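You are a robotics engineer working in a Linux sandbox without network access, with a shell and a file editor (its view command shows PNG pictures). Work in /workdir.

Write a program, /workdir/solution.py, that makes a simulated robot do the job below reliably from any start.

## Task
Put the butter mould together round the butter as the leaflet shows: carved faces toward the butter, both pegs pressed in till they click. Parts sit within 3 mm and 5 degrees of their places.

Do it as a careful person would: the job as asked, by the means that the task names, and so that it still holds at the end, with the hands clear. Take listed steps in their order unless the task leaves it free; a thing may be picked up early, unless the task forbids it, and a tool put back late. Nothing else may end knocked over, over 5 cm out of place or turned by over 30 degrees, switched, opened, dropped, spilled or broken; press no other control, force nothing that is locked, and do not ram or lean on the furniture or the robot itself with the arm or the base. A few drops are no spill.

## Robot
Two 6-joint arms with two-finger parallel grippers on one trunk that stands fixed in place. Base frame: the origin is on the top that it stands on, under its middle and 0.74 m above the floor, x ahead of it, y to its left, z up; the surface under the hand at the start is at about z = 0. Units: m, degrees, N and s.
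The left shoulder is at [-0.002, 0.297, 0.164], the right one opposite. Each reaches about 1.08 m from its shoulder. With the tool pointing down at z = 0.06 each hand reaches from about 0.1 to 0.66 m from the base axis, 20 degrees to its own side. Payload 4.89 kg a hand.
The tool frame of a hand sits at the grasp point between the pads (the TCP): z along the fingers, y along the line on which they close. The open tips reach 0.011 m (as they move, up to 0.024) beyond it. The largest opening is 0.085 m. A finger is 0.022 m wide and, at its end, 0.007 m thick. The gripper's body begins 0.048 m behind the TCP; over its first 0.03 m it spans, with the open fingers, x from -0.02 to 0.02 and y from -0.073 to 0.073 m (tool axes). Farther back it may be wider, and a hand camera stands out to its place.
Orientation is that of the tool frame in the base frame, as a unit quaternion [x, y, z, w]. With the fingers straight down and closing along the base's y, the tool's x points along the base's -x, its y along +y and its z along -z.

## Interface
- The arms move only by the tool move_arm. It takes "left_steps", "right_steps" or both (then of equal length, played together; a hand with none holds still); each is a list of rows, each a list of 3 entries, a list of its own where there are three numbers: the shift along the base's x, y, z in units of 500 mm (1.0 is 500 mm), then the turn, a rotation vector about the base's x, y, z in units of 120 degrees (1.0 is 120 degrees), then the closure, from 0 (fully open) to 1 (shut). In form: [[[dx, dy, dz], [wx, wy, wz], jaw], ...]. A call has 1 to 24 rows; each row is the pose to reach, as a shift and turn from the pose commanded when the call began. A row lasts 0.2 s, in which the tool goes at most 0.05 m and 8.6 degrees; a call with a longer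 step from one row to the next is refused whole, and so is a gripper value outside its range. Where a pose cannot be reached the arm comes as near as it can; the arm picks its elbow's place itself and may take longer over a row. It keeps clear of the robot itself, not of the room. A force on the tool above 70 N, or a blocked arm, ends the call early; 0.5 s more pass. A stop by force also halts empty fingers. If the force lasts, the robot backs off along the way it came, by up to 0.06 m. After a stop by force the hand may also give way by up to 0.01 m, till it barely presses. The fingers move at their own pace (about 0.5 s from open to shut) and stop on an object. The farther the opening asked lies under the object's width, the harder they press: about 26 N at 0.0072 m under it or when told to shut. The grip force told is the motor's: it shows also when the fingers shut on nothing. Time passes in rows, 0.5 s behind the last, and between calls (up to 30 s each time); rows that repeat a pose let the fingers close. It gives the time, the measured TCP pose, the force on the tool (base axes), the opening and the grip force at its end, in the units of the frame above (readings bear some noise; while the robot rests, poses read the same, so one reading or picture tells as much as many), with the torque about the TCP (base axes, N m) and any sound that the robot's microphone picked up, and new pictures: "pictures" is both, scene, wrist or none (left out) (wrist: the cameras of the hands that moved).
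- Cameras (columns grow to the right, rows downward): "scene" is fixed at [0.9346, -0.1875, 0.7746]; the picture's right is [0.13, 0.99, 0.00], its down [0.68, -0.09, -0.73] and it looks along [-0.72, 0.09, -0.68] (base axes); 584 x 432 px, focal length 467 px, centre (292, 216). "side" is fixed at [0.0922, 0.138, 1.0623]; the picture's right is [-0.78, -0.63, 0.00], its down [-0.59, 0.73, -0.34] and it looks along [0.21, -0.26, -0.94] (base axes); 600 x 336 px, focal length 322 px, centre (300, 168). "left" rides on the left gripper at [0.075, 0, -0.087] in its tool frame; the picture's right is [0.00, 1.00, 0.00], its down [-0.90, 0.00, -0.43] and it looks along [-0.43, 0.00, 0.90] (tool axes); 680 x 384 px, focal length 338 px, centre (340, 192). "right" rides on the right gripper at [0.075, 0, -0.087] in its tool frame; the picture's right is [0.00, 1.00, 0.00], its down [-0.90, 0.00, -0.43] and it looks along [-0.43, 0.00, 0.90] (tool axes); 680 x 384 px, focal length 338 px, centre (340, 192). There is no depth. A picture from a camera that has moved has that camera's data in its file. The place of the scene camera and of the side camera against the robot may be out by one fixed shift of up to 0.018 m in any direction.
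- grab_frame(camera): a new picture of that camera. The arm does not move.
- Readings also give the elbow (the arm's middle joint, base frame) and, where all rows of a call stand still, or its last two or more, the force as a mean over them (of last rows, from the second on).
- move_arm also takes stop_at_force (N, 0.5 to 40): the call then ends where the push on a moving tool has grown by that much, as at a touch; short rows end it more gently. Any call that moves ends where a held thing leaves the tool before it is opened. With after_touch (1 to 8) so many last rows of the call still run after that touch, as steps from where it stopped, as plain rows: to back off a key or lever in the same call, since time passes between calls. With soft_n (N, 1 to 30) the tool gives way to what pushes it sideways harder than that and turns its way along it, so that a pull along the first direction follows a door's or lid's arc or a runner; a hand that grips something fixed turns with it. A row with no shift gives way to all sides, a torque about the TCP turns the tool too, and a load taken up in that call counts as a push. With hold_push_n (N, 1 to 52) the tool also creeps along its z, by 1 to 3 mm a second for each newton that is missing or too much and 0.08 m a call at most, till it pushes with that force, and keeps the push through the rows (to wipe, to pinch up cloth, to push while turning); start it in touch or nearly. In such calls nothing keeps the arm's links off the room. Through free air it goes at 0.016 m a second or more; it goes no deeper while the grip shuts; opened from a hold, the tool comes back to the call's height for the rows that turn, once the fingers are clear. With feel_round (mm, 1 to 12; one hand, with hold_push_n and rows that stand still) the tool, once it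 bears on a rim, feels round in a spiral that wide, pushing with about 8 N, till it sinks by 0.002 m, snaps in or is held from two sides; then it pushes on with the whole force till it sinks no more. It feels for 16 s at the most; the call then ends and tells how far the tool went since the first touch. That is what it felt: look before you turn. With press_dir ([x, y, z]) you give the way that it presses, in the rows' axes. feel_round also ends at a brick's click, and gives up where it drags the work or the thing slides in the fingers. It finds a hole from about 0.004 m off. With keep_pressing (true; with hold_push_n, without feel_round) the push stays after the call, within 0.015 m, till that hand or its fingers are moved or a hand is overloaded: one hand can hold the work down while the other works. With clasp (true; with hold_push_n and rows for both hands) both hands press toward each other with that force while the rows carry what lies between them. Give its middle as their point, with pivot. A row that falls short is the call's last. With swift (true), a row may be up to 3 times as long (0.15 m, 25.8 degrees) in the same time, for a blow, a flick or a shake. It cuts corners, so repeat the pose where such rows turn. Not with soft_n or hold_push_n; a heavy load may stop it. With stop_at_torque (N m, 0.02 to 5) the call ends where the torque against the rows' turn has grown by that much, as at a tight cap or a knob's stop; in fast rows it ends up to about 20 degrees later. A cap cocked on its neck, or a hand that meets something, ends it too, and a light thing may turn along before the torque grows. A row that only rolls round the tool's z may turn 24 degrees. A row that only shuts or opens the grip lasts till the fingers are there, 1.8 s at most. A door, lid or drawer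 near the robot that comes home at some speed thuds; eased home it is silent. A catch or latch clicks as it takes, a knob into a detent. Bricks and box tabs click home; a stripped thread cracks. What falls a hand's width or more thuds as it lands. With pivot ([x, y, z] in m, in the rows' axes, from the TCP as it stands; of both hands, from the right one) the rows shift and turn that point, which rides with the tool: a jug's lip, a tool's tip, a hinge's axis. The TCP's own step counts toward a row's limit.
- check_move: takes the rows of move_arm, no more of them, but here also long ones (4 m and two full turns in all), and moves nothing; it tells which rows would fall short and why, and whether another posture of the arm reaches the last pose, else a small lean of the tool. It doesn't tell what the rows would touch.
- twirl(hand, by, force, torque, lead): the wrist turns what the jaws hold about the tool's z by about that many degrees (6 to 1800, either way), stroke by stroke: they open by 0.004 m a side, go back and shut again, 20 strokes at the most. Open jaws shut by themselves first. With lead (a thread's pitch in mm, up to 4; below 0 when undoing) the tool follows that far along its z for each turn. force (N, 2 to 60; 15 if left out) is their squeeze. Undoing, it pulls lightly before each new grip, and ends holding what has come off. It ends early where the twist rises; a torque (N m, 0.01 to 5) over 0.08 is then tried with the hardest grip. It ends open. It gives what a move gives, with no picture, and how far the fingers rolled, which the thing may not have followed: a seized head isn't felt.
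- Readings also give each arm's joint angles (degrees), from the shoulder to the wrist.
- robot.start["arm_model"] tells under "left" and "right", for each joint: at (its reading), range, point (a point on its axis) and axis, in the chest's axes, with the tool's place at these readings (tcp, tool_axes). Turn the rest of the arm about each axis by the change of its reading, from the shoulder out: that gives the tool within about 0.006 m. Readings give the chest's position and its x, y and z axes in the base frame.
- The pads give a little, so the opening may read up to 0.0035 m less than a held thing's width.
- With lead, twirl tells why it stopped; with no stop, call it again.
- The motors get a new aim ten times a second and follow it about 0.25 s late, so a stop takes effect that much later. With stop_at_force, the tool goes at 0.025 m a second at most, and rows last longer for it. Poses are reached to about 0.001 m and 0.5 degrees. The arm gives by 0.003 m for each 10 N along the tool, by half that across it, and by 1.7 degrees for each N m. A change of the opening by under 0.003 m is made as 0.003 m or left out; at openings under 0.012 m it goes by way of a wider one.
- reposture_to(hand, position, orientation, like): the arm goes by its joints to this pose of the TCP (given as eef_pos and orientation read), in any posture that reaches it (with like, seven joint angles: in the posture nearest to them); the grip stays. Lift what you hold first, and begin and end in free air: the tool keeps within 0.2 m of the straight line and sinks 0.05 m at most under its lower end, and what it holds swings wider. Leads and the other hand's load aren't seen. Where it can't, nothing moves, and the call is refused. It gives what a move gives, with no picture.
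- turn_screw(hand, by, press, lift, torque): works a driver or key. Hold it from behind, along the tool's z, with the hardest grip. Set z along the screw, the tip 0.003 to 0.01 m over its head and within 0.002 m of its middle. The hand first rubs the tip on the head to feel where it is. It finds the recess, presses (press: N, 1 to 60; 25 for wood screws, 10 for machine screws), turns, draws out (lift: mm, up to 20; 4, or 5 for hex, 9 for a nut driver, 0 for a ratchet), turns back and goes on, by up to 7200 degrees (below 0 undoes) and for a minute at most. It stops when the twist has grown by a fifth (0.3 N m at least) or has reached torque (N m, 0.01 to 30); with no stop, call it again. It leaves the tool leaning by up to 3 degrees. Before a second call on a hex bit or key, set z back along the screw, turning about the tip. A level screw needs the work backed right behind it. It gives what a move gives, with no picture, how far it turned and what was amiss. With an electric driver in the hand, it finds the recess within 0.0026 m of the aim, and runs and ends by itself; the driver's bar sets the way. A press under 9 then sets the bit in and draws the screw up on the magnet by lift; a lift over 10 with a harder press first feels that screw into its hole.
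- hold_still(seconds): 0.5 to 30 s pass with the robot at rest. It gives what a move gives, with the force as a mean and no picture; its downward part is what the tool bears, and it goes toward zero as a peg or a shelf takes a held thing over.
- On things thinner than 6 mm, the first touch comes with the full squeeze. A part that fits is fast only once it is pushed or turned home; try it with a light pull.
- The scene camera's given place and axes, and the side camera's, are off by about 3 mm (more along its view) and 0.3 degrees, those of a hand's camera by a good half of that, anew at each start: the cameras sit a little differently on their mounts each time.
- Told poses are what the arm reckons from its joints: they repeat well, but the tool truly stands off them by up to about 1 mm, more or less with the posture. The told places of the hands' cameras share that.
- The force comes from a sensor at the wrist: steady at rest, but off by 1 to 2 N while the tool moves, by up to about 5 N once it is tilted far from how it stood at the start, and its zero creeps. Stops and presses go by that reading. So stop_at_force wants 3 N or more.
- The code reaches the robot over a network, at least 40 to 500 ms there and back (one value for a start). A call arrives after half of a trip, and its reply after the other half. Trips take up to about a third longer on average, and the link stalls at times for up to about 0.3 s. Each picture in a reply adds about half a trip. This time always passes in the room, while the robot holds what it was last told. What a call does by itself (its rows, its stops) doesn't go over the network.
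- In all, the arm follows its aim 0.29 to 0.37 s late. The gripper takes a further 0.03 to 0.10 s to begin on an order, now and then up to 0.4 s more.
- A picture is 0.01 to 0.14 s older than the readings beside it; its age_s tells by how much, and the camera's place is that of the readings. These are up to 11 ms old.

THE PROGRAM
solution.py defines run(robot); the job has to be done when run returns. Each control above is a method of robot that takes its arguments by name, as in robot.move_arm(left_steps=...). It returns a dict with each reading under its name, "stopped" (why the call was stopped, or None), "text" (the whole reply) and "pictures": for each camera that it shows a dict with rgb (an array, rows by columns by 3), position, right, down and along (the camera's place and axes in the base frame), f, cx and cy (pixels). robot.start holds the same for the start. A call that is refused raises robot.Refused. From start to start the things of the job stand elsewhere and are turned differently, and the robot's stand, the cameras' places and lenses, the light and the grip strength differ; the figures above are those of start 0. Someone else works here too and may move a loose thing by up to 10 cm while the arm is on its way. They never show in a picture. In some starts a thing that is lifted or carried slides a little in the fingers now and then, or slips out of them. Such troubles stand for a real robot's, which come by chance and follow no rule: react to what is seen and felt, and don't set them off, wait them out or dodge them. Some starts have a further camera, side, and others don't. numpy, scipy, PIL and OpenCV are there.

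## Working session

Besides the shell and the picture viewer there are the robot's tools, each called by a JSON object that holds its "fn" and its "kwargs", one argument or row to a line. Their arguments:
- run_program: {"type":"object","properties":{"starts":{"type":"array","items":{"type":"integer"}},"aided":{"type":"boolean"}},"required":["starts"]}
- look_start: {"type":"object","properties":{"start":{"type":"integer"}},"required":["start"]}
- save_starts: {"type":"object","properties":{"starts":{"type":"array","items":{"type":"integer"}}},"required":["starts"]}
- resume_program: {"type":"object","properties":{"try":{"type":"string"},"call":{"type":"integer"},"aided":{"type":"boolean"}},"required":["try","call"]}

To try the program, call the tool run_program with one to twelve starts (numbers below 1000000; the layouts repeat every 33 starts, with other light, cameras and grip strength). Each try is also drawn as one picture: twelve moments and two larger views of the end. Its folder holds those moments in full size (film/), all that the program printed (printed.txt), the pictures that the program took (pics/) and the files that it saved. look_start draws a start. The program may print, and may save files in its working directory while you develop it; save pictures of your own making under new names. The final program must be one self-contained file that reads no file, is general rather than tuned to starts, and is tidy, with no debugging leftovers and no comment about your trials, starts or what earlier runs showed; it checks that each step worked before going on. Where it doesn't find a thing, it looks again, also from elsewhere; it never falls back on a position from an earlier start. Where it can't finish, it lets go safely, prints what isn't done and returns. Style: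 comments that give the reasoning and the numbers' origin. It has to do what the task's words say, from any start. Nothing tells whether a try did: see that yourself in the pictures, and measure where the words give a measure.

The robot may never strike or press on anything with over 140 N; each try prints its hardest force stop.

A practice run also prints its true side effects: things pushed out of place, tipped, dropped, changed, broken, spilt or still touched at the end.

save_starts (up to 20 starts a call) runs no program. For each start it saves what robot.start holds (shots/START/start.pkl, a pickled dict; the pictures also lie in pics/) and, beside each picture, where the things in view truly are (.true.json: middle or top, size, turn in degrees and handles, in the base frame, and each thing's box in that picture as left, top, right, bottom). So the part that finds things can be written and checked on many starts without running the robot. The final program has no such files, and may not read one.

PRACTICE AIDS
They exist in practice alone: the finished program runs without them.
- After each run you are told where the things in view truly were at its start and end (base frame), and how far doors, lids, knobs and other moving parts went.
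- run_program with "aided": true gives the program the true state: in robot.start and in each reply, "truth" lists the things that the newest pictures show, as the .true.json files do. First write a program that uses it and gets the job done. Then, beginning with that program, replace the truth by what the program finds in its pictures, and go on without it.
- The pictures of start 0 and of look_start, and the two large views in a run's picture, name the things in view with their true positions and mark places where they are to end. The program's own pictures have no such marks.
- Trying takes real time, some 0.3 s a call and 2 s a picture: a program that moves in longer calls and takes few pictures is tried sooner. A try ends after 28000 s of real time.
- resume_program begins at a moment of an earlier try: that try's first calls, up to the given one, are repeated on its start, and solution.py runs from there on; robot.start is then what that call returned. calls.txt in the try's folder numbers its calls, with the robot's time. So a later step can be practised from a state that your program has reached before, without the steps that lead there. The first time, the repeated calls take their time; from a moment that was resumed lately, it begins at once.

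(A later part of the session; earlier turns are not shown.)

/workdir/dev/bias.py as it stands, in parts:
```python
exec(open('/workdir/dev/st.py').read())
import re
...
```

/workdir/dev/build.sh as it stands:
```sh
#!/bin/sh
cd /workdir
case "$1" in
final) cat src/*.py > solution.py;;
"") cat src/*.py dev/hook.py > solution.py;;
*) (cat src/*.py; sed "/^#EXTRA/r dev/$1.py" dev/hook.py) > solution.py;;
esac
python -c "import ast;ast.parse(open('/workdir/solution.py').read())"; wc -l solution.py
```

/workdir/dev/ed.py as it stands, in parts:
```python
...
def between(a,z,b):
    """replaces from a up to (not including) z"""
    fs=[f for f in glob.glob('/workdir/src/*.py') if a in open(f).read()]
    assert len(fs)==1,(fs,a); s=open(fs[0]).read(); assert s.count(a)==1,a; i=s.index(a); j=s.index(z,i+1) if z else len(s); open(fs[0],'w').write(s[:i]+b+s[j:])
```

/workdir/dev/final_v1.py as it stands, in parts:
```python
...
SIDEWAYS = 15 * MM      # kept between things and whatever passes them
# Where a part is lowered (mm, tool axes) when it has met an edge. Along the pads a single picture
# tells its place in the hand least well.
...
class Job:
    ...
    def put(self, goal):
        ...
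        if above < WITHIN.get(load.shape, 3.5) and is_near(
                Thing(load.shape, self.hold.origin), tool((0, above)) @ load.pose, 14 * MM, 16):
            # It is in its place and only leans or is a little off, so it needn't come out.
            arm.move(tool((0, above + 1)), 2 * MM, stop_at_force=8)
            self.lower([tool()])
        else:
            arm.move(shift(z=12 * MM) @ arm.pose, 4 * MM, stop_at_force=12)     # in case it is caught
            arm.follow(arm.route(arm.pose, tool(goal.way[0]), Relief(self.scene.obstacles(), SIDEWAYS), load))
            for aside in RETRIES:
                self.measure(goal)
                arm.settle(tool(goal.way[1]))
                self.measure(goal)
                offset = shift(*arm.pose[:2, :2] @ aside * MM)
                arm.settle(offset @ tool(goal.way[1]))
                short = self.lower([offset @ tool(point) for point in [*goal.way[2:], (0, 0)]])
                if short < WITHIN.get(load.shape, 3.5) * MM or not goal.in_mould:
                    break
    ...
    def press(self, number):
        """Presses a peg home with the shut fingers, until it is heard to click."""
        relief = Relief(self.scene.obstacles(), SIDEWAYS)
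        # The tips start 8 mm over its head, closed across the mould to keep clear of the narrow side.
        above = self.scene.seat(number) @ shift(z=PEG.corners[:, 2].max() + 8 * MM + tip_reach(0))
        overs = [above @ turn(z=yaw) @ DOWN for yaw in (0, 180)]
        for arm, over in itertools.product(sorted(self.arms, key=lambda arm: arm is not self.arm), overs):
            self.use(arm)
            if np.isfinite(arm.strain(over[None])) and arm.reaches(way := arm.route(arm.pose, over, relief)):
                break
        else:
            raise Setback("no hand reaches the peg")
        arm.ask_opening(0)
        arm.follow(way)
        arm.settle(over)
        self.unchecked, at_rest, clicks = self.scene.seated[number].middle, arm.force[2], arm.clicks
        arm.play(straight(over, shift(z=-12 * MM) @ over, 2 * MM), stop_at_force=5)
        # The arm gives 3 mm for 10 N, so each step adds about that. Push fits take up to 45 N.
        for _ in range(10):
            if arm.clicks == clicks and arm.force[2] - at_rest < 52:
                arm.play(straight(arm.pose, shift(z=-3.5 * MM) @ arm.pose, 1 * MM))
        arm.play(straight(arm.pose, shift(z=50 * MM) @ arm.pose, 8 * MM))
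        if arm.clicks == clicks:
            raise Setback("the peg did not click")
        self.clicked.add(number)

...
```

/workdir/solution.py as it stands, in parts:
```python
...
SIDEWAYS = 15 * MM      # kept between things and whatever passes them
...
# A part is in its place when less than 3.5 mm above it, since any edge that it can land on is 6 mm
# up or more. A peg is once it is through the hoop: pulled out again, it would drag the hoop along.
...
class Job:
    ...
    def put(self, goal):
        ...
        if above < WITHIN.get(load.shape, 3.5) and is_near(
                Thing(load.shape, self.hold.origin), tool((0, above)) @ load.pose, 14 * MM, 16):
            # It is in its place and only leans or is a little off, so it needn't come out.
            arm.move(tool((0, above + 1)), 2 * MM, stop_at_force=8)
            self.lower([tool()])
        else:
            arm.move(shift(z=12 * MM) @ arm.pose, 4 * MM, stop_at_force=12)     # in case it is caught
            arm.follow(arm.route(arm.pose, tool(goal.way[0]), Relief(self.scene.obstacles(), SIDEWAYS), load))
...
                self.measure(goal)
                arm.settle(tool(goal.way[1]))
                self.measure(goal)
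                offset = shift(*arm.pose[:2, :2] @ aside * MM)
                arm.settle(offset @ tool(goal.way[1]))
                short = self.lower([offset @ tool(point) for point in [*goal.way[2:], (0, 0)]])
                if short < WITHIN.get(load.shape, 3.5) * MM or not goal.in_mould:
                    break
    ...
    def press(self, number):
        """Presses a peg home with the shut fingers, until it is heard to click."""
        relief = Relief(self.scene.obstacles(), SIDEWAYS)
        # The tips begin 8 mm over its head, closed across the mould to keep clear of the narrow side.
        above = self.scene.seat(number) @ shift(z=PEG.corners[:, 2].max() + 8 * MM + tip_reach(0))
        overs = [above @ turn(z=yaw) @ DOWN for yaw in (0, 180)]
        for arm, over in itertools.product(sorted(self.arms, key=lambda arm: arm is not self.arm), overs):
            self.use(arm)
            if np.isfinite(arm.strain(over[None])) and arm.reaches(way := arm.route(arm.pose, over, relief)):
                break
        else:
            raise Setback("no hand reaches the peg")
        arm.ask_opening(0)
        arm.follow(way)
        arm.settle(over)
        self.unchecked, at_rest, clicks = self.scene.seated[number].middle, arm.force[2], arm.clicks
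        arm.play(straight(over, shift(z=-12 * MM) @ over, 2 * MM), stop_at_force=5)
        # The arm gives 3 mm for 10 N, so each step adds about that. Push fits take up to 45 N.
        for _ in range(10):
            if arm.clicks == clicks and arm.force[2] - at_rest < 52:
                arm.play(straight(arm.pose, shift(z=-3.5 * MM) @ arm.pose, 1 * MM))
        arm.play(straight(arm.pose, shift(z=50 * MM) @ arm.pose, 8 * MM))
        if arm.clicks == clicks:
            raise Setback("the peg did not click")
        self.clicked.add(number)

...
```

```bash
cd /workdir && python - <<'E'
import sys; sys.path.insert(0,'/workdir/dev'); from ed import *
between("# Where a part is lowered (mm, tool axes) when it has met an edge.","# A part is in its place when less","""# Where a part is lowered (mm, tool axes), at first and whenever it has met an edge. Along the pads a
# single picture tells its place least well: to 0.5 mm, and on average 0.3 mm too near the camera.
OFFSETS = ((0.3, 0), (1, 0), (-0.4, 0), (1.7, 0), (-1.1, 0), (0.3, 1.3), (0.3, -1.3), (2.9, 0), (-2.3, 0))
""")
rep("for aside in RETRIES:","for aside in OFFSETS:")
rep("# The tips start 8 mm over its head,","# The tips begin 8 mm over its head,")
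E
dev/build.sh final; awk 'length>110' solution.py; cp solution.py dev/final_v2.py
```

```text
1974 solution.py
```

{"fn": "run_program", "kwargs": {
  "starts": [118,119,120,121,122,123,124,125,126,127,128,129]
}}

```text
start 118: the program ran to its end; ended at 809 s after 450 calls; force stops 0; side effects: none; picture: runs/027_start118/film.png
truly, at the start (base frame, m): carved rosette block middle [0.26, -0.291, 0.027], turned 107.0 degrees; cold butter pat middle [0.15, -0.311, 0.033], turned 144.0 degrees; wide mould side middle [0.448, 0.065, 0.057], turned -90.0 degrees; wide mould side middle [0.363, 0.125, 0.057], turned -90.0 degrees; narrow mould side middle [0.448, -0.315, 0.057], turned -90.0 degrees; narrow mould side middle [0.448, -0.415, 0.057], turned -90.0 degrees; mould hoop middle [0.182, 0.084, 0.02], turned -124.0 degrees; butter plunger middle [0.148, -0.074, 0.041], turned 166.0 degrees; locking peg middle [0.34, -0.315, 0.064], turned -90.0 degrees; locking peg middle [0.34, -0.415, 0.064], turned -90.0 degrees; butter mould leaflet middle [0.611, 0.081, 0.133], turned -86.0 degrees; folded green t-shirt middle [0.595, -0.62, 0.031], turned 91.0 degrees; folded blue t-shirt middle [0.585, -0.624, 0.01], turned 89.0 degrees; yellow t-shirt middle [0.608, -0.295, 0.032], its own corners (two of the hem, then the upper outer ends) [[0.547, -0.298, 0.002], [0.601, -0.293, 0.001], [0.642, -0.396, 0.001], [0.558, -0.217, 0.001]], the middle of its top edge [0.691, -0.304, 0.003], 19% lying open; butter mould foot middle [0.35, -0.135, 0.027], turned -90.0 degrees; blue dairy board middle [0.32, -0.135, 0.018], turned -90.0 degrees
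truly, at the end (base frame, m): carved rosette block middle [0.35, -0.135, 0.039], turned 90.0 degrees; cold butter pat middle [0.351, -0.135, 0.077], turned -90.0 degrees; wide mould side middle [0.387, -0.135, 0.075], turned -90.0 degrees; wide mould side middle [0.314, -0.135, 0.075], turned 90.0 degrees; narrow mould side middle [0.35, -0.089, 0.075], turned 0.0 degrees; narrow mould side middle [0.35, -0.181, 0.075], turned 180.0 degrees; mould hoop middle [0.35, -0.135, 0.098], turned -90.0 degrees; butter plunger middle [0.35, -0.135, 0.131], turned 90.0 degrees; locking peg middle [0.35, -0.213, 0.076], turned -73.0 degrees; locking peg middle [0.35, -0.057, 0.076], turned 1.0 degrees
Setback with the narrow side: stopped in row 17 (right hand): the held thing left the tool; the commanded pose is now the measured one
The mould is put together.

start 119: the program ran to its end; ended at 781 s after 417 calls; force stops 0; side effects: none; picture: runs/027_start119/film.png
truly, at the start (base frame, m): carved rosette block middle [0.215, -0.194, 0.027], turned 93.0 degrees; cold butter pat middle [0.242, -0.333, 0.035], turned -108.0 degrees; wide mould side middle [0.448, 0.065, 0.057], turned -90.0 degrees; wide mould side middle [0.363, 0.125, 0.057], turned -90.0 degrees; narrow mould side middle [0.448, -0.315, 0.057], turned -90.0 degrees; narrow mould side middle [0.448, -0.415, 0.057], turned -90.0 degrees; mould hoop middle [0.136, 0.117, 0.016], turned -86.0 degrees; butter plunger middle [0.277, 0.059, 0.044], turned 143.0 degrees; locking peg middle [0.34, -0.315, 0.064], turned -90.0 degrees; locking peg middle [0.34, -0.415, 0.064], turned -90.0 degrees; butter mould leaflet middle [0.627, 0.119, 0.133], turned -87.0 degrees; butter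 mould foot middle [0.35, -0.135, 0.027], turned -90.0 degrees; folded green t-shirt middle [0.595, -0.62, 0.031], turned 91.0 degrees; blue dairy board middle [0.32, -0.135, 0.018], turned -90.0 degrees; folded blue t-shirt middle [0.585, -0.624, 0.01], turned 89.0 degrees; yellow t-shirt middle [0.608, -0.295, 0.032], its own corners (two of the hem, then the upper outer ends) [[0.547, -0.298, 0.002], [0.601, -0.293, 0.001], [0.642, -0.396, 0.001], [0.558, -0.217, 0.001]], the middle of its top edge [0.691, -0.304, 0.003], 19% lying open
truly, at the end (base frame, m): carved rosette block middle [0.351, -0.135, 0.039], turned 90.0 degrees; cold butter pat middle [0.35, -0.135, 0.077], turned -91.0 degrees; wide mould side middle [0.315, -0.136, 0.075], turned 91.0 degrees; wide mould side middle [0.387, -0.135, 0.075], turned -90.0 degrees; narrow mould side middle [0.351, -0.182, 0.075], turned -180.0 degrees; narrow mould side middle [0.35, -0.089, 0.075], turned 0.0 degrees; mould hoop middle [0.351, -0.135, 0.098], turned 90.0 degrees; butter plunger middle [0.351, -0.135, 0.131], turned 90.0 degrees; locking peg middle [0.35, -0.057, 0.076], turned -40.0 degrees; locking peg middle [0.35, -0.213, 0.076], turned -50.0 degrees; folded green t-shirt middle [0.595, -0.62, 0.031], turned 91.0 degrees; folded blue t-shirt middle [0.585, -0.624, 0.01], turned 89.0 degrees
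The mould is put together.

start 120: the program ran to its end; ended at 980 s after 555 calls; force stops 0; side effects: none; picture: runs/027_start120/film.png
truly, at the start (base frame, m): carved rosette block middle [0.175, -0.171, 0.027], turned -176.0 degrees; cold butter pat middle [0.272, -0.396, 0.035], turned -50.0 degrees; wide mould side middle [0.448, 0.065, 0.057], turned -90.0 degrees; wide mould side middle [0.363, 0.125, 0.057], turned -90.0 degrees; narrow mould side middle [0.448, -0.315, 0.057], turned -90.0 degrees; narrow mould side middle [0.448, -0.415, 0.057], turned -90.0 degrees; mould hoop middle [0.164, 0.112, 0.02], turned -116.0 degrees; butter plunger middle [0.211, -0.059, 0.044], turned -135.0 degrees; locking peg middle [0.34, -0.315, 0.064], turned -90.0 degrees; locking peg middle [0.34, -0.415, 0.064], turned -90.0 degrees; butter mould leaflet middle [0.609, 0.065, 0.133], turned -92.0 degrees; folded green t-shirt middle [0.595, -0.62, 0.031], turned 91.0 degrees; yellow t-shirt middle [0.608, -0.295, 0.032], its own corners (two of the hem, then the upper outer ends) [[0.547, -0.298, 0.002], [0.601, -0.292, 0.001], [0.642, -0.396, 0.001], [0.558, -0.217, 0.001]], the middle of its top edge [0.691, -0.304, 0.003], 19% lying open; folded blue t-shirt middle [0.585, -0.624, 0.01], turned 89.0 degrees; butter mould foot middle [0.35, -0.135, 0.027], turned -90.0 degrees
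truly, at the end (base frame, m): cold butter pat middle [0.349, -0.134, 0.077], turned -91.0 degrees; wide mould side middle [0.386, -0.136, 0.075], turned -90.0 degrees; wide mould side middle [0.313, -0.136, 0.075], turned 90.0 degrees; narrow mould side middle [0.349, -0.089, 0.075], turned 0.0 degrees; narrow mould side middle [0.349, -0.181, 0.075], turned 180.0 degrees; mould hoop middle [0.35, -0.136, 0.098], turned 90.0 degrees; butter plunger middle [0.349, -0.136, 0.131], turned -90.0 degrees; locking peg middle [0.35, -0.213, 0.076], turned -58.0 degrees; locking peg middle [0.35, -0.057, 0.076], turned 37.0 degrees
Setback with the wide side: stopped in row 21 (left hand): the held thing left the tool; the commanded pose is now the measured one
The mould is put together.

start 121: the program ran to its end; ended at 713 s after 413 calls; force stops 0; side effects: none; picture: runs/027_start121/film.png
truly, at the start (base frame, m): carved rosette block middle [0.148, -0.191, 0.025], turned 31.0 degrees; cold butter pat middle [0.237, -0.314, 0.035], turned 94.0 degrees; wide mould side middle [0.448, 0.065, 0.057], turned -90.0 degrees; wide mould side middle [0.363, 0.125, 0.057], turned -90.0 degrees; narrow mould side middle [0.448, -0.315, 0.057], turned -90.0 degrees; narrow mould side middle [0.448, -0.415, 0.057], turned -90.0 degrees; mould hoop middle [0.185, 0.153, 0.02], turned -47.0 degrees; butter plunger middle [0.174, -0.023, 0.044], turned 63.0 degrees; locking peg middle [0.34, -0.315, 0.064], turned -90.0 degrees; locking peg middle [0.34, -0.415, 0.064], turned -90.0 degrees; butter mould leaflet middle [0.609, 0.099, 0.133], turned -87.0 degrees; folded green t-shirt middle [0.595, -0.62, 0.031], turned 91.0 degrees; folded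 blue t-shirt middle [0.585, -0.624, 0.01], turned 89.0 degrees; yellow t-shirt middle [0.608, -0.295, 0.032], its own corners (two of the hem, then the upper outer ends) [[0.547, -0.298, 0.002], [0.601, -0.292, 0.001], [0.642, -0.396, 0.001], [0.558, -0.217, 0.001]], the middle of its top edge [0.691, -0.304, 0.003], 19% lying open; butter mould foot middle [0.35, -0.135, 0.027], turned -90.0 degrees; blue dairy board middle [0.32, -0.135, 0.018], turned -90.0 degrees
truly, at the end (base frame, m): carved rosette block middle [0.35, -0.135, 0.039], turned 90.0 degrees; cold butter pat middle [0.35, -0.135, 0.077], turned 90.0 degrees; wide mould side middle [0.386, -0.135, 0.075], turned -90.0 degrees; wide mould side middle [0.314, -0.134, 0.075], turned 90.0 degrees; narrow mould side middle [0.35, -0.089, 0.075], turned 0.0 degrees; narrow mould side middle [0.35, -0.181, 0.075], turned 180.0 degrees; mould hoop middle [0.35, -0.135, 0.098], turned 90.0 degrees; butter plunger middle [0.348, -0.135, 0.131], turned 90.0 degrees; locking peg middle [0.35, -0.213, 0.076], turned -111.0 degrees; locking peg middle [0.35, -0.057, 0.076], turned 11.0 degrees
The mould is put together.

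start 122: the program ran to its end; ended at 959 s after 497 calls; force stops 0; side effects: none; picture: runs/027_start122/film.png
truly, at the start (base frame, m): carved rosette block middle [0.219, -0.268, 0.027], turned 81.0 degrees; cold butter pat middle [0.254, -0.369, 0.035], turned 12.0 degrees; wide mould side middle [0.448, 0.065, 0.057], turned -90.0 degrees; wide mould side middle [0.363, 0.125, 0.057], turned -90.0 degrees; narrow mould side middle [0.448, -0.315, 0.057], turned -90.0 degrees; narrow mould side middle [0.448, -0.415, 0.057], turned -90.0 degrees; mould hoop middle [0.25, 0.131, 0.02], turned -180.0 degrees; butter plunger middle [0.181, 0.003, 0.044], turned 179.0 degrees; locking peg middle [0.34, -0.315, 0.064], turned -90.0 degrees; locking peg middle [0.34, -0.415, 0.064], turned -90.0 degrees; butter mould leaflet middle [0.611, 0.059, 0.133], turned -94.0 degrees; folded green t-shirt middle [0.595, -0.62, 0.031], turned 91.0 degrees; folded blue t-shirt middle [0.585, -0.624, 0.01], turned 89.0 degrees; butter mould foot middle [0.35, -0.135, 0.027], turned -90.0 degrees; yellow t-shirt middle [0.608, -0.295, 0.032], its own corners (two of the hem, then the upper outer ends) [[0.547, -0.298, 0.002], [0.601, -0.293, 0.001], [0.642, -0.396, 0.001], [0.558, -0.217, 0.001]], the middle of its top edge [0.691, -0.304, 0.003], 19% lying open; blue dairy board middle [0.32, -0.135, 0.018], turned -90.0 degrees
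truly, at the end (base frame, m): carved rosette block middle [0.351, -0.136, 0.039], turned 90.0 degrees; cold butter pat middle [0.35, -0.135, 0.077], turned -90.0 degrees; wide mould side middle [0.314, -0.135, 0.075], turned 90.0 degrees; wide mould side middle [0.386, -0.135, 0.075], turned -90.0 degrees; narrow mould side middle [0.35, -0.182, 0.075], turned 180.0 degrees; narrow mould side middle [0.35, -0.088, 0.075], turned 0.0 degrees; mould hoop middle [0.35, -0.135, 0.098], turned -90.0 degrees; butter plunger middle [0.35, -0.135, 0.131], turned 90.0 degrees; locking peg middle [0.35, -0.057, 0.076], turned 4.0 degrees; locking peg middle [0.35, -0.213, 0.076], turned -19.0 degrees; folded green t-shirt middle [0.595, -0.62, 0.031], turned 91.0 degrees; folded blue t-shirt middle [0.585, -0.624, 0.01], turned 89.0 degrees
Setback with the rosette block: stopped in row 7 (left hand): the held thing left the tool; the commanded pose is now the measured one
Setback with the wide side: stopped in row 20 (left hand): the held thing left the tool; the commanded pose is now the measured one
The mould is put together.

start 123: the program ran to its end; ended at 2075 s after 1132 calls; force stops 0; side effects: none; picture: runs/027_start123/film.png
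truly, at the start (base frame, m): carved rosette block middle [0.186, -0.207, 0.027], turned 147.0 degrees; cold butter pat middle [0.174, -0.308, 0.035], turned 36.0 degrees; wide mould side middle [0.448, 0.065, 0.057], turned -90.0 degrees; wide mould side middle [0.363, 0.125, 0.057], turned -90.0 degrees; narrow mould side middle [0.448, -0.315, 0.057], turned -90.0 degrees; narrow mould side middle [0.448, -0.415, 0.057], turned -90.0 degrees; mould hoop middle [0.207, 0.099, 0.02], turned 3.0 degrees; butter plunger middle [0.192, -0.069, 0.044], turned 2.0 degrees; locking peg middle [0.34, -0.315, 0.064], turned -90.0 degrees; locking peg middle [0.34, -0.415, 0.064], turned -90.0 degrees; butter mould leaflet middle [0.618, 0.064, 0.133], turned -92.0 degrees; folded green t-shirt middle [0.595, -0.62, 0.031], turned 91.0 degrees; yellow t-shirt middle [0.608, -0.295, 0.032], its own corners (two of the hem, then the upper outer ends) [[0.547, -0.298, 0.002], [0.601, -0.292, 0.001], [0.642, -0.396, 0.001], [0.558, -0.217, 0.001]], the middle of its top edge [0.691, -0.304, 0.003], 19% lying open; folded blue t-shirt middle [0.585, -0.624, 0.01], turned 89.0 degrees; butter mould foot middle [0.35, -0.135, 0.027], turned -90.0 degrees; blue dairy board middle [0.32, -0.135, 0.018], turned -90.0 degrees
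truly, at the end (base frame, m): carved rosette block middle [0.35, -0.134, 0.039], turned -90.0 degrees; cold butter pat middle [0.211, -0.224, 0.035], turned 151.0 degrees; wide mould side middle [0.437, -0.135, 0.03], turned -90.0 degrees; wide mould side middle [0.265, -0.129, 0.031], turned 91.0 degrees; narrow mould side middle [0.33, 0.025, 0.057], turned -45.0 degrees; narrow mould side middle [0.448, -0.415, 0.057], turned -90.0 degrees; mould hoop middle [0.207, 0.099, 0.02], turned 3.0 degrees; butter plunger middle [0.184, -0.067, 0.044], turned -3.0 degrees; locking peg middle [0.34, -0.315, 0.064], turned -90.0 degrees; locking peg middle [0.34, -0.415, 0.064], turned -90.0 degrees; folded green t-shirt middle [0.595, -0.62, 0.031], turned 91.0 degrees; folded blue t-shirt middle [0.585, -0.624, 0.01], turned 89.0 degrees
Setback with the butter: the butter has turned in the hand
Setback with the butter: the butter has turned in the hand
Setback with the butter: the butter has turned in the hand
Setback with the butter: the fingers missed the butter
Setback with the wide side: the butter is not where it was put
Setback with the rosette block: the butter is not where it was put
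Setback with the rosette block: the fingers missed the rosette block
Setback with the butter: stopped in row 4 (left hand): the held thing left the tool; the commanded pose is now the measured one
Setback with the butter: the arm fell short
Setback with the butter: the butter has left the hand
Setback with the rosette block: the butter is not where it was put
Setback with the butter: the butter has turned in the hand
Setback with the butter: the butter has turned in the hand
Not done: butter, wide side, wide side, narrow side, narrow side, hoop, peg, peg, plunger

start 124: the program ran to its end; ended at 733 s after 417 calls; force stops 0; side effects: none; picture: runs/027_start124/film.png
truly, at the start (base frame, m): carved rosette block middle [0.176, -0.178, 0.027], turned -5.0 degrees; cold butter pat middle [0.182, -0.294, 0.035], turned 77.0 degrees; wide mould side middle [0.448, 0.065, 0.057], turned -90.0 degrees; wide mould side middle [0.363, 0.125, 0.057], turned -90.0 degrees; narrow mould side middle [0.448, -0.315, 0.057], turned -90.0 degrees; narrow mould side middle [0.448, -0.415, 0.057], turned -90.0 degrees; mould hoop middle [0.259, 0.085, 0.02], turned 103.0 degrees; butter plunger middle [0.182, -0.081, 0.044], turned 12.0 degrees; locking peg middle [0.34, -0.315, 0.064], turned -90.0 degrees; locking peg middle [0.34, -0.415, 0.064], turned -90.0 degrees; butter mould leaflet middle [0.607, 0.133, 0.133], turned -86.0 degrees; butter mould foot middle [0.35, -0.135, 0.027], turned -90.0 degrees; blue dairy board middle [0.32, -0.135, 0.018], turned -90.0 degrees; folded green t-shirt middle [0.595, -0.62, 0.031], turned 91.0 degrees; folded blue t-shirt middle [0.585, -0.624, 0.01], turned 89.0 degrees; yellow t-shirt middle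 [0.608, -0.295, 0.032], its own corners (two of the hem, then the upper outer ends) [[0.547, -0.298, 0.002], [0.601, -0.292, 0.001], [0.642, -0.396, 0.001], [0.558, -0.217, 0.001]], the middle of its top edge [0.691, -0.304, 0.003], 19% lying open
truly, at the end (base frame, m): carved rosette block middle [0.351, -0.134, 0.039], turned -90.0 degrees; cold butter pat middle [0.35, -0.135, 0.077], turned 90.0 degrees; wide mould side middle [0.387, -0.135, 0.075], turned -90.0 degrees; wide mould side middle [0.314, -0.135, 0.075], turned 90.0 degrees; narrow mould side middle [0.349, -0.089, 0.075], turned 0.0 degrees; narrow mould side middle [0.35, -0.181, 0.075], turned -180.0 degrees; mould hoop middle [0.35, -0.135, 0.098], turned -90.0 degrees; butter plunger middle [0.35, -0.135, 0.131], turned -90.0 degrees; locking peg middle [0.35, -0.213, 0.076], turned -85.0 degrees; locking peg middle [0.35, -0.057, 0.076], turned -46.0 degrees; folded green t-shirt middle [0.595, -0.62, 0.031], turned 91.0 degrees; folded blue t-shirt middle [0.585, -0.624, 0.01], turned 89.0 degrees
Setback with the plunger: the plunger is not where it was seen
The mould is put together.

start 125: the program ran to its end; ended at 1182 s after 549 calls; force stops 0; side effects: none; picture: runs/027_start125/film.png
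truly, at the start (base frame, m): carved rosette block middle [0.155, -0.228, 0.026], turned 148.0 degrees; cold butter pat middle [0.264, -0.293, 0.035], turned 180.0 degrees; wide mould side middle [0.448, 0.065, 0.057], turned -90.0 degrees; wide mould side middle [0.363, 0.125, 0.057], turned -90.0 degrees; narrow mould side middle [0.448, -0.315, 0.057], turned -90.0 degrees; narrow mould side middle [0.448, -0.415, 0.057], turned -90.0 degrees; mould hoop middle [0.197, 0.136, 0.02], turned -77.0 degrees; butter plunger middle [0.227, -0.113, 0.044], turned 3.0 degrees; locking peg middle [0.34, -0.315, 0.064], turned -90.0 degrees; locking peg middle [0.34, -0.415, 0.064], turned -90.0 degrees; butter mould leaflet middle [0.614, 0.133, 0.133], turned -84.0 degrees; folded green t-shirt middle [0.595, -0.62, 0.031], turned 91.0 degrees; folded blue t-shirt middle [0.585, -0.624, 0.01], turned 89.0 degrees; butter mould foot middle [0.35, -0.135, 0.027], turned -90.0 degrees; yellow t-shirt middle [0.608, -0.295, 0.032], its own corners (two of the hem, then the upper outer ends) [[0.547, -0.298, 0.002], [0.601, -0.293, 0.001], [0.642, -0.396, 0.001], [0.558, -0.217, 0.001]], the middle of its top edge [0.691, -0.304, 0.003], 19% lying open; blue dairy board middle [0.32, -0.135, 0.018], turned -90.0 degrees
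truly, at the end (base frame, m): cold butter pat middle [0.351, -0.131, 0.077], turned 90.0 degrees; wide mould side middle [0.389, -0.131, 0.075], turned -90.0 degrees; wide mould side middle [0.316, -0.131, 0.075], turned 90.0 degrees; narrow mould side middle [0.353, -0.085, 0.075], turned -1.0 degrees; narrow mould side middle [0.351, -0.177, 0.075], turned 179.0 degrees; mould hoop middle [0.353, -0.131, 0.098], turned 90.0 degrees; butter plunger middle [0.351, -0.131, 0.131], turned 89.0 degrees; locking peg middle [0.352, -0.209, 0.076], turned -125.0 degrees; locking peg middle [0.353, -0.053, 0.076], turned 2.0 degrees
Setback with the butter: stopped in row 10 (left hand): the held thing left the tool; the commanded pose is now the measured one
Setback with the wide side: stopped in row 7 (left hand): the held thing left the tool; the commanded pose is now the measured one
Setback with the hoop: stopped in row 6 (right hand): the held thing left the tool; the commanded pose is now the measured one
The mould is put together.

start 126: the program ran to its end; ended at 859 s after 419 calls; force stops 0; side effects: none; picture: runs/027_start126/film.png
truly, at the start (base frame, m): carved rosette block middle [0.188, -0.266, 0.027], turned 172.0 degrees; cold butter pat middle [0.187, -0.355, 0.035], turned -20.0 degrees; wide mould side middle [0.448, 0.065, 0.057], turned -90.0 degrees; wide mould side middle [0.363, 0.125, 0.057], turned -90.0 degrees; narrow mould side middle [0.448, -0.315, 0.057], turned -90.0 degrees; narrow mould side middle [0.448, -0.415, 0.057], turned -90.0 degrees; mould hoop middle [0.244, 0.15, 0.02], turned 2.0 degrees; butter plunger middle [0.188, -0.055, 0.044], turned 43.0 degrees; locking peg middle [0.34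, -0.315, 0.064], turned -90.0 degrees; locking peg middle [0.34, -0.415, 0.064], turned -90.0 degrees; butter mould leaflet middle [0.648, 0.111, 0.133], turned -90.0 degrees; butter mould foot middle [0.35, -0.135, 0.027], turned -90.0 degrees; blue dairy board middle [0.32, -0.135, 0.018], turned -90.0 degrees; yellow t-shirt middle [0.608, -0.295, 0.032], its own corners (two of the hem, then the upper outer ends) [[0.547, -0.298, 0.002], [0.601, -0.292, 0.001], [0.642, -0.396, 0.001], [0.558, -0.217, 0.001]], the middle of its top edge [0.691, -0.304, 0.003], 19% lying open; folded green t-shirt middle [0.595, -0.62, 0.031], turned 91.0 degrees; folded blue t-shirt middle [0.585, -0.624, 0.01], turned 89.0 degrees
truly, at the end (base frame, m): carved rosette block middle [0.35, -0.135, 0.039], turned 90.0 degrees; cold butter pat middle [0.35, -0.135, 0.077], turned -90.0 degrees; wide mould side middle [0.387, -0.135, 0.075], turned -90.0 degrees; wide mould side middle [0.314, -0.134, 0.075], turned 90.0 degrees; narrow mould side middle [0.351, -0.089, 0.075], turned 0.0 degrees; narrow mould side middle [0.351, -0.181, 0.075], turned 180.0 degrees; mould hoop middle [0.351, -0.135, 0.098], turned -91.0 degrees; butter plunger middle [0.35, -0.135, 0.131], turned 90.0 degrees; locking peg middle [0.35, -0.213, 0.076], turned -98.0 degrees; locking peg middle [0.35, -0.057, 0.076], turned -34.0 degrees
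The mould is put together.

start 127: the program ran to its end; ended at 745 s after 414 calls; force stops 0; side effects: none; picture: runs/027_start127/film.png
truly, at the start (base frame, m): carved rosette block middle [0.264, -0.328, 0.027], turned -34.0 degrees; cold butter pat middle [0.297, -0.492, 0.032], turned 103.0 degrees; wide mould side middle [0.448, 0.065, 0.057], turned -90.0 degrees; wide mould side middle [0.363, 0.125, 0.057], turned -90.0 degrees; narrow mould side middle [0.448, -0.315, 0.057], turned -90.0 degrees; narrow mould side middle [0.448, -0.415, 0.057], turned -90.0 degrees; mould hoop middle [0.235, 0.095, 0.02], turned -90.0 degrees; butter plunger middle [0.178, -0.059, 0.044], turned 115.0 degrees; locking peg middle [0.34, -0.315, 0.064], turned -90.0 degrees; locking peg middle [0.34, -0.415, 0.064], turned -90.0 degrees; butter mould leaflet middle [0.613, 0.15, 0.133], turned -93.0 degrees; folded green t-shirt middle [0.595, -0.62, 0.031], turned 91.0 degrees; folded blue t-shirt middle [0.585, -0.624, 0.01], turned 89.0 degrees; butter mould foot middle [0.35, -0.135, 0.027], turned -90.0 degrees; blue dairy board middle [0.32, -0.135, 0.018], turned -90.0 degrees; yellow t-shirt middle [0.608, -0.295, 0.032], its own corners (two of the hem, then the upper outer ends) [[0.547, -0.298, 0.002], [0.601, -0.293, 0.001], [0.642, -0.396, 0.001], [0.558, -0.217, 0.001]], the middle of its top edge [0.691, -0.304, 0.003], 19% lying open
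truly, at the end (base frame, m): carved rosette block middle [0.35, -0.135, 0.039], turned -90.0 degrees; cold butter pat middle [0.35, -0.135, 0.077], turned -91.0 degrees; wide mould side middle [0.386, -0.135, 0.075], turned -90.0 degrees; wide mould side middle [0.314, -0.135, 0.075], turned 90.0 degrees; narrow mould side middle [0.349, -0.089, 0.075], turned 0.0 degrees; narrow mould side middle [0.35, -0.181, 0.075], turned 180.0 degrees; mould hoop middle [0.35, -0.135, 0.098], turned 90.0 degrees; butter plunger middle [0.35, -0.135, 0.131], turned 90.0 degrees; locking peg middle [0.35, -0.213, 0.076], turned -71.0 degrees; locking peg middle [0.35, -0.057, 0.076], turned 20.0 degrees
The mould is put together.

start 128: the program ran to its end; ended at 741 s after 430 calls; force stops 0; side effects: none; picture: runs/027_start128/film.png
truly, at the start (base frame, m): carved rosette block middle [0.207, -0.183, 0.027], turned 77.0 degrees; cold butter pat middle [0.192, -0.288, 0.035], turned 104.0 degrees; wide mould side middle [0.448, 0.115, 0.057], turned -90.0 degrees; wide mould side middle [0.363, 0.175, 0.057], turned -90.0 degrees; narrow mould side middle [0.448, -0.265, 0.057], turned -90.0 degrees; narrow mould side middle [0.448, -0.365, 0.057], turned -90.0 degrees; mould hoop middle [0.207, 0.142, 0.02], turned -34.0 degrees; butter plunger middle [0.183, -0.018, 0.044], turned -146.0 degrees; locking peg middle [0.34, -0.265, 0.064], turned -90.0 degrees; locking peg middle [0.34, -0.365, 0.064], turned -90.0 degrees; butter mould leaflet middle [0.622, 0.163, 0.133], turned -93.0 degrees; folded green t-shirt middle [0.595, -0.57, 0.031], turned 91.0 degrees; yellow t-shirt middle [0.608, -0.245, 0.032], its own corners (two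 of the hem, then the upper outer ends) [[0.547, -0.248, 0.002], [0.601, -0.243, 0.001], [0.642, -0.346, 0.001], [0.558, -0.167, 0.001]], the middle of its top edge [0.691, -0.254, 0.003], 19% lying open; folded blue t-shirt middle [0.585, -0.574, 0.01], turned 89.0 degrees; butter mould foot middle [0.35, -0.085, 0.027], turned -90.0 degrees
truly, at the end (base frame, m): carved rosette block middle [0.35, -0.085, 0.039], turned 89.0 degrees; cold butter pat middle [0.35, -0.085, 0.077], turned 90.0 degrees; wide mould side middle [0.387, -0.085, 0.075], turned -90.0 degrees; wide mould side middle [0.315, -0.085, 0.075], turned 90.0 degrees; narrow mould side middle [0.351, -0.04, 0.075], turned -1.0 degrees; narrow mould side middle [0.351, -0.131, 0.075], turned 180.0 degrees; mould hoop middle [0.35, -0.085, 0.098], turned 89.0 degrees; butter plunger middle [0.35, -0.085, 0.131], turned -91.0 degrees; locking peg middle [0.35, -0.163, 0.076], turned -77.0 degrees; locking peg middle [0.35, -0.007, 0.076], turned -16.0 degrees
Setback with the plunger: the plunger is not where it was seen
The mould is put together.

start 129: the program ran to its end; ended at 766 s after 448 calls; force stops 0; side effects: none; picture: runs/027_start129/film.png
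truly, at the start (base frame, m): carved rosette block middle [0.19, -0.286, 0.027], turned 51.0 degrees; cold butter pat middle [0.334, -0.493, 0.031], turned 28.0 degrees; wide mould side middle [0.448, 0.065, 0.057], turned -90.0 degrees; wide mould side middle [0.363, 0.125, 0.057], turned -90.0 degrees; narrow mould side middle [0.448, -0.315, 0.057], turned -90.0 degrees; narrow mould side middle [0.448, -0.415, 0.057], turned -90.0 degrees; mould hoop middle [0.179, 0.139, 0.02], turned 4.0 degrees; butter plunger middle [0.237, 0.009, 0.044], turned -97.0 degrees; locking peg middle [0.34, -0.315, 0.064], turned -90.0 degrees; locking peg middle [0.34, -0.415, 0.064], turned -90.0 degrees; butter mould leaflet middle [0.63, 0.113, 0.133], turned -88.0 degrees; butter mould foot middle [0.35, -0.135, 0.027], turned -90.0 degrees; folded green t-shirt middle [0.595, -0.62, 0.031], turned 91.0 degrees; folded blue t-shirt middle [0.585, -0.624, 0.01], turned 89.0 degrees; yellow t-shirt middle [0.608, -0.295, 0.032], its own corners (two of the hem, then the upper outer ends) [[0.547, -0.298, 0.002], [0.601, -0.293, 0.001], [0.642, -0.396, 0.001], [0.558, -0.217, 0.001]], the middle of its top edge [0.691, -0.304, 0.003], 19% lying open; blue dairy board middle [0.32, -0.135, 0.018], turned -90.0 degrees
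truly, at the end (base frame, m): carved rosette block middle [0.35, -0.135, 0.039], turned 90.0 degrees; cold butter pat middle [0.349, -0.135, 0.077], turned 90.0 degrees; wide mould side middle [0.387, -0.135, 0.075], turned -90.0 degrees; wide mould side middle [0.314, -0.135, 0.075], turned 90.0 degrees; narrow mould side middle [0.35, -0.089, 0.075], turned 0.0 degrees; narrow mould side middle [0.35, -0.181, 0.075], turned -180.0 degrees; mould hoop middle [0.35, -0.135, 0.098], turned 90.0 degrees; butter plunger middle [0.349, -0.135, 0.131], turned -90.0 degrees; locking peg middle [0.35, -0.213, 0.076], turned -91.0 degrees; locking peg middle [0.35, -0.057, 0.076], turned -37.0 degrees; folded green t-shirt middle [0.595, -0.62, 0.031], turned 91.0 degrees; folded blue t-shirt middle [0.585, -0.624, 0.01], turned 89.0 degrees
Setback with the hoop: stopped in row 5 (right hand): the held thing left the tool; the commanded pose is now the measured one
The mould is put together.
```

```bash
cd /workdir; ls runs | tail -15; cat runs/027_start123/printed.txt; ls runs/027_start123; ls runs/027_start123/pics | wc -l; head -c 3000 runs/027_start123/calls.txt
```

```text
026_start82
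026_start83
026_start84
027_start118
027_start119
027_start120
027_start121
027_start122
027_start123
027_start124
027_start125
027_start126
027_start127
027_start128
027_start129
Setback with the butter: the butter has turned in the hand
Setback with the butter: the butter has turned in the hand
Setback with the butter: the butter has turned in the hand
Setback with the butter: the fingers missed the butter
Setback with the wide side: the butter is not where it was put
Setback with the rosette block: the butter is not where it was put
Setback with the rosette block: the fingers missed the rosette block
Setback with the butter: stopped in row 4 (left hand): the held thing left the tool; the commanded pose is now the measured one
Setback with the butter: the arm fell short
Setback with the butter: the butter has left the hand
Setback with the rosette block: the butter is not where it was put
Setback with the butter: the butter has turned in the hand
Setback with the butter: the butter has turned in the hand
Not done: butter, wide side, wide side, narrow side, narrow side, hoop, peg, peg, plunger
calls.txt
film
film.png
pics
printed.txt
solution.py
428
1 5.5 s move_arm
2 7.2 s move_arm
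3 8.1 s move_arm
4 11.6 s move_arm
5 11.7 s grab_frame
6 15.0 s move_arm
7 15.1 s grab_frame
8 19.8 s move_arm
9 19.9 s grab_frame
10 25.4 s move_arm
11 27.1 s move_arm
12 27.2 s grab_frame
13 32.0 s move_arm
14 32.0 s grab_frame
15 37.6 s move_arm
16 43.1 s move_arm
17 46.2 s move_arm
18 47.3 s move_arm
19 48.2 s move_arm
20 52.7 s move_arm
21 52.8 s grab_frame
22 56.1 s move_arm
23 56.2 s grab_frame
24 61.6 s move_arm
25 61.6 s grab_frame
26 67.2 s move_arm
27 69.1 s move_arm
28 69.2 s grab_frame
29 73.9 s move_arm
30 74.0 s grab_frame
31 96.8 s check_move
32 99.7 s move_arm
33 99.8 s grab_frame
34 101.9 s move_arm
35 102.8 s move_arm
36 103.7 s move_arm
37 103.8 s grab_frame
38 104.8 s move_arm
39 105.7 s move_arm
40 106.6 s move_arm
41 110.1 s move_arm
42 110.2 s grab_frame
43 111.5 s move_arm
44 112.8 s move_arm
45 116.1 s move_arm
46 116.2 s grab_frame
47 117.6 s move_arm
48 118.5 s move_arm
49 119.4 s move_arm
50 119.5 s grab_frame
51 120.7 s move_arm
52 121.6 s move_arm
53 122.7 s move_arm
54 126.0 s move_arm
55 127.3 s move_arm
56 129.6 s move_arm
57 129.8 s check_move
58 132.7 s move_arm
59 132.8 s grab_frame
60 132.9 s check_move
61 136.6 s move_arm
62 136.7 s grab_frame
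63 138.7 s check_move
64 142.8 s move_arm
65 142.9 s grab_frame
66 145.1 s move_arm
67 146.0 s move_arm
68 146.9 s move_arm
69 147.0 s grab_frame
70 147.9 s move_arm
71 148.8 s move_arm
72 149.7 s move_arm
73 153.2 s move_arm
74 153.3 s grab_frame
75 154.7 s move_arm
76 156.4 s move_arm
77 157.5 s move_arm
78 158.6 s move_arm
79 159.7 s move_arm
80 160.8 s move_arm
81 162.0 s move_arm
82 163.4 s move_arm
83 164.5 s move_arm
84 165.7 s move_arm
85 166.8 s move_arm
86 167.9 s move_arm
87 169.0 s move_arm
88 170.1 s move_arm
89 171.2 s move_arm
90 172.3 s move_arm
91 173.4 s move_arm
92 174.5 s move_arm
93 175.6 s move_arm
94 177.1 s move_arm
95 180.9 s move_arm
96 181.0 s grab_frame
97 182.7 s move_arm
98 185.0 s move_arm
99 185.2 s check_move
100 187.9 s move_arm
101 187.9 s grab_frame
102 188.1 s check_move
103 191.8 s move_arm
104 191.8 s grab_frame
105 191.9 s check_move
106 197.4 s move_arm
107 198.9 s move_arm
108 199.0 s grab_frame
109 199.2 s check_move
110 204.7 s move_arm
111 208.8 s move_arm
112 208.9 s grab_frame
113 213.5 s check_move
114 216.0 s move_arm
115 216.1 s grab_frame
116 218.2 s move_arm
117 219.1 s move_arm
118 220.0 s move_arm
119 220.1 s grab_frame
120 221.1 s move_arm
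121 222.0 s move_arm
122 222.9 s move_arm
123 226.4 s move_arm
124 226.5 s grab_frame
125 227.9 s move_arm
126 229.1 s move_arm
127 230.3 s move_arm
128 231.4 s move_arm
129 232.5 s move_arm
130 233.6 s move_arm
131 234.7 s move_arm
132 235.8 s move_arm
133 236.9 s move_arm
134 238.0 s move_arm
135 239.1 s move_arm
136 240.2 s move_arm
137 241.4 s move_arm
138 242.5 s move_arm
139 243.6 s move_arm
140 244.7 s move_arm
141 246.0 s move_arm
142 251.5 s move_arm
143 251.6 s grab_frame
144 253.2 s move_arm
145 255.5 s move_arm
146 255.7 s check_move
```

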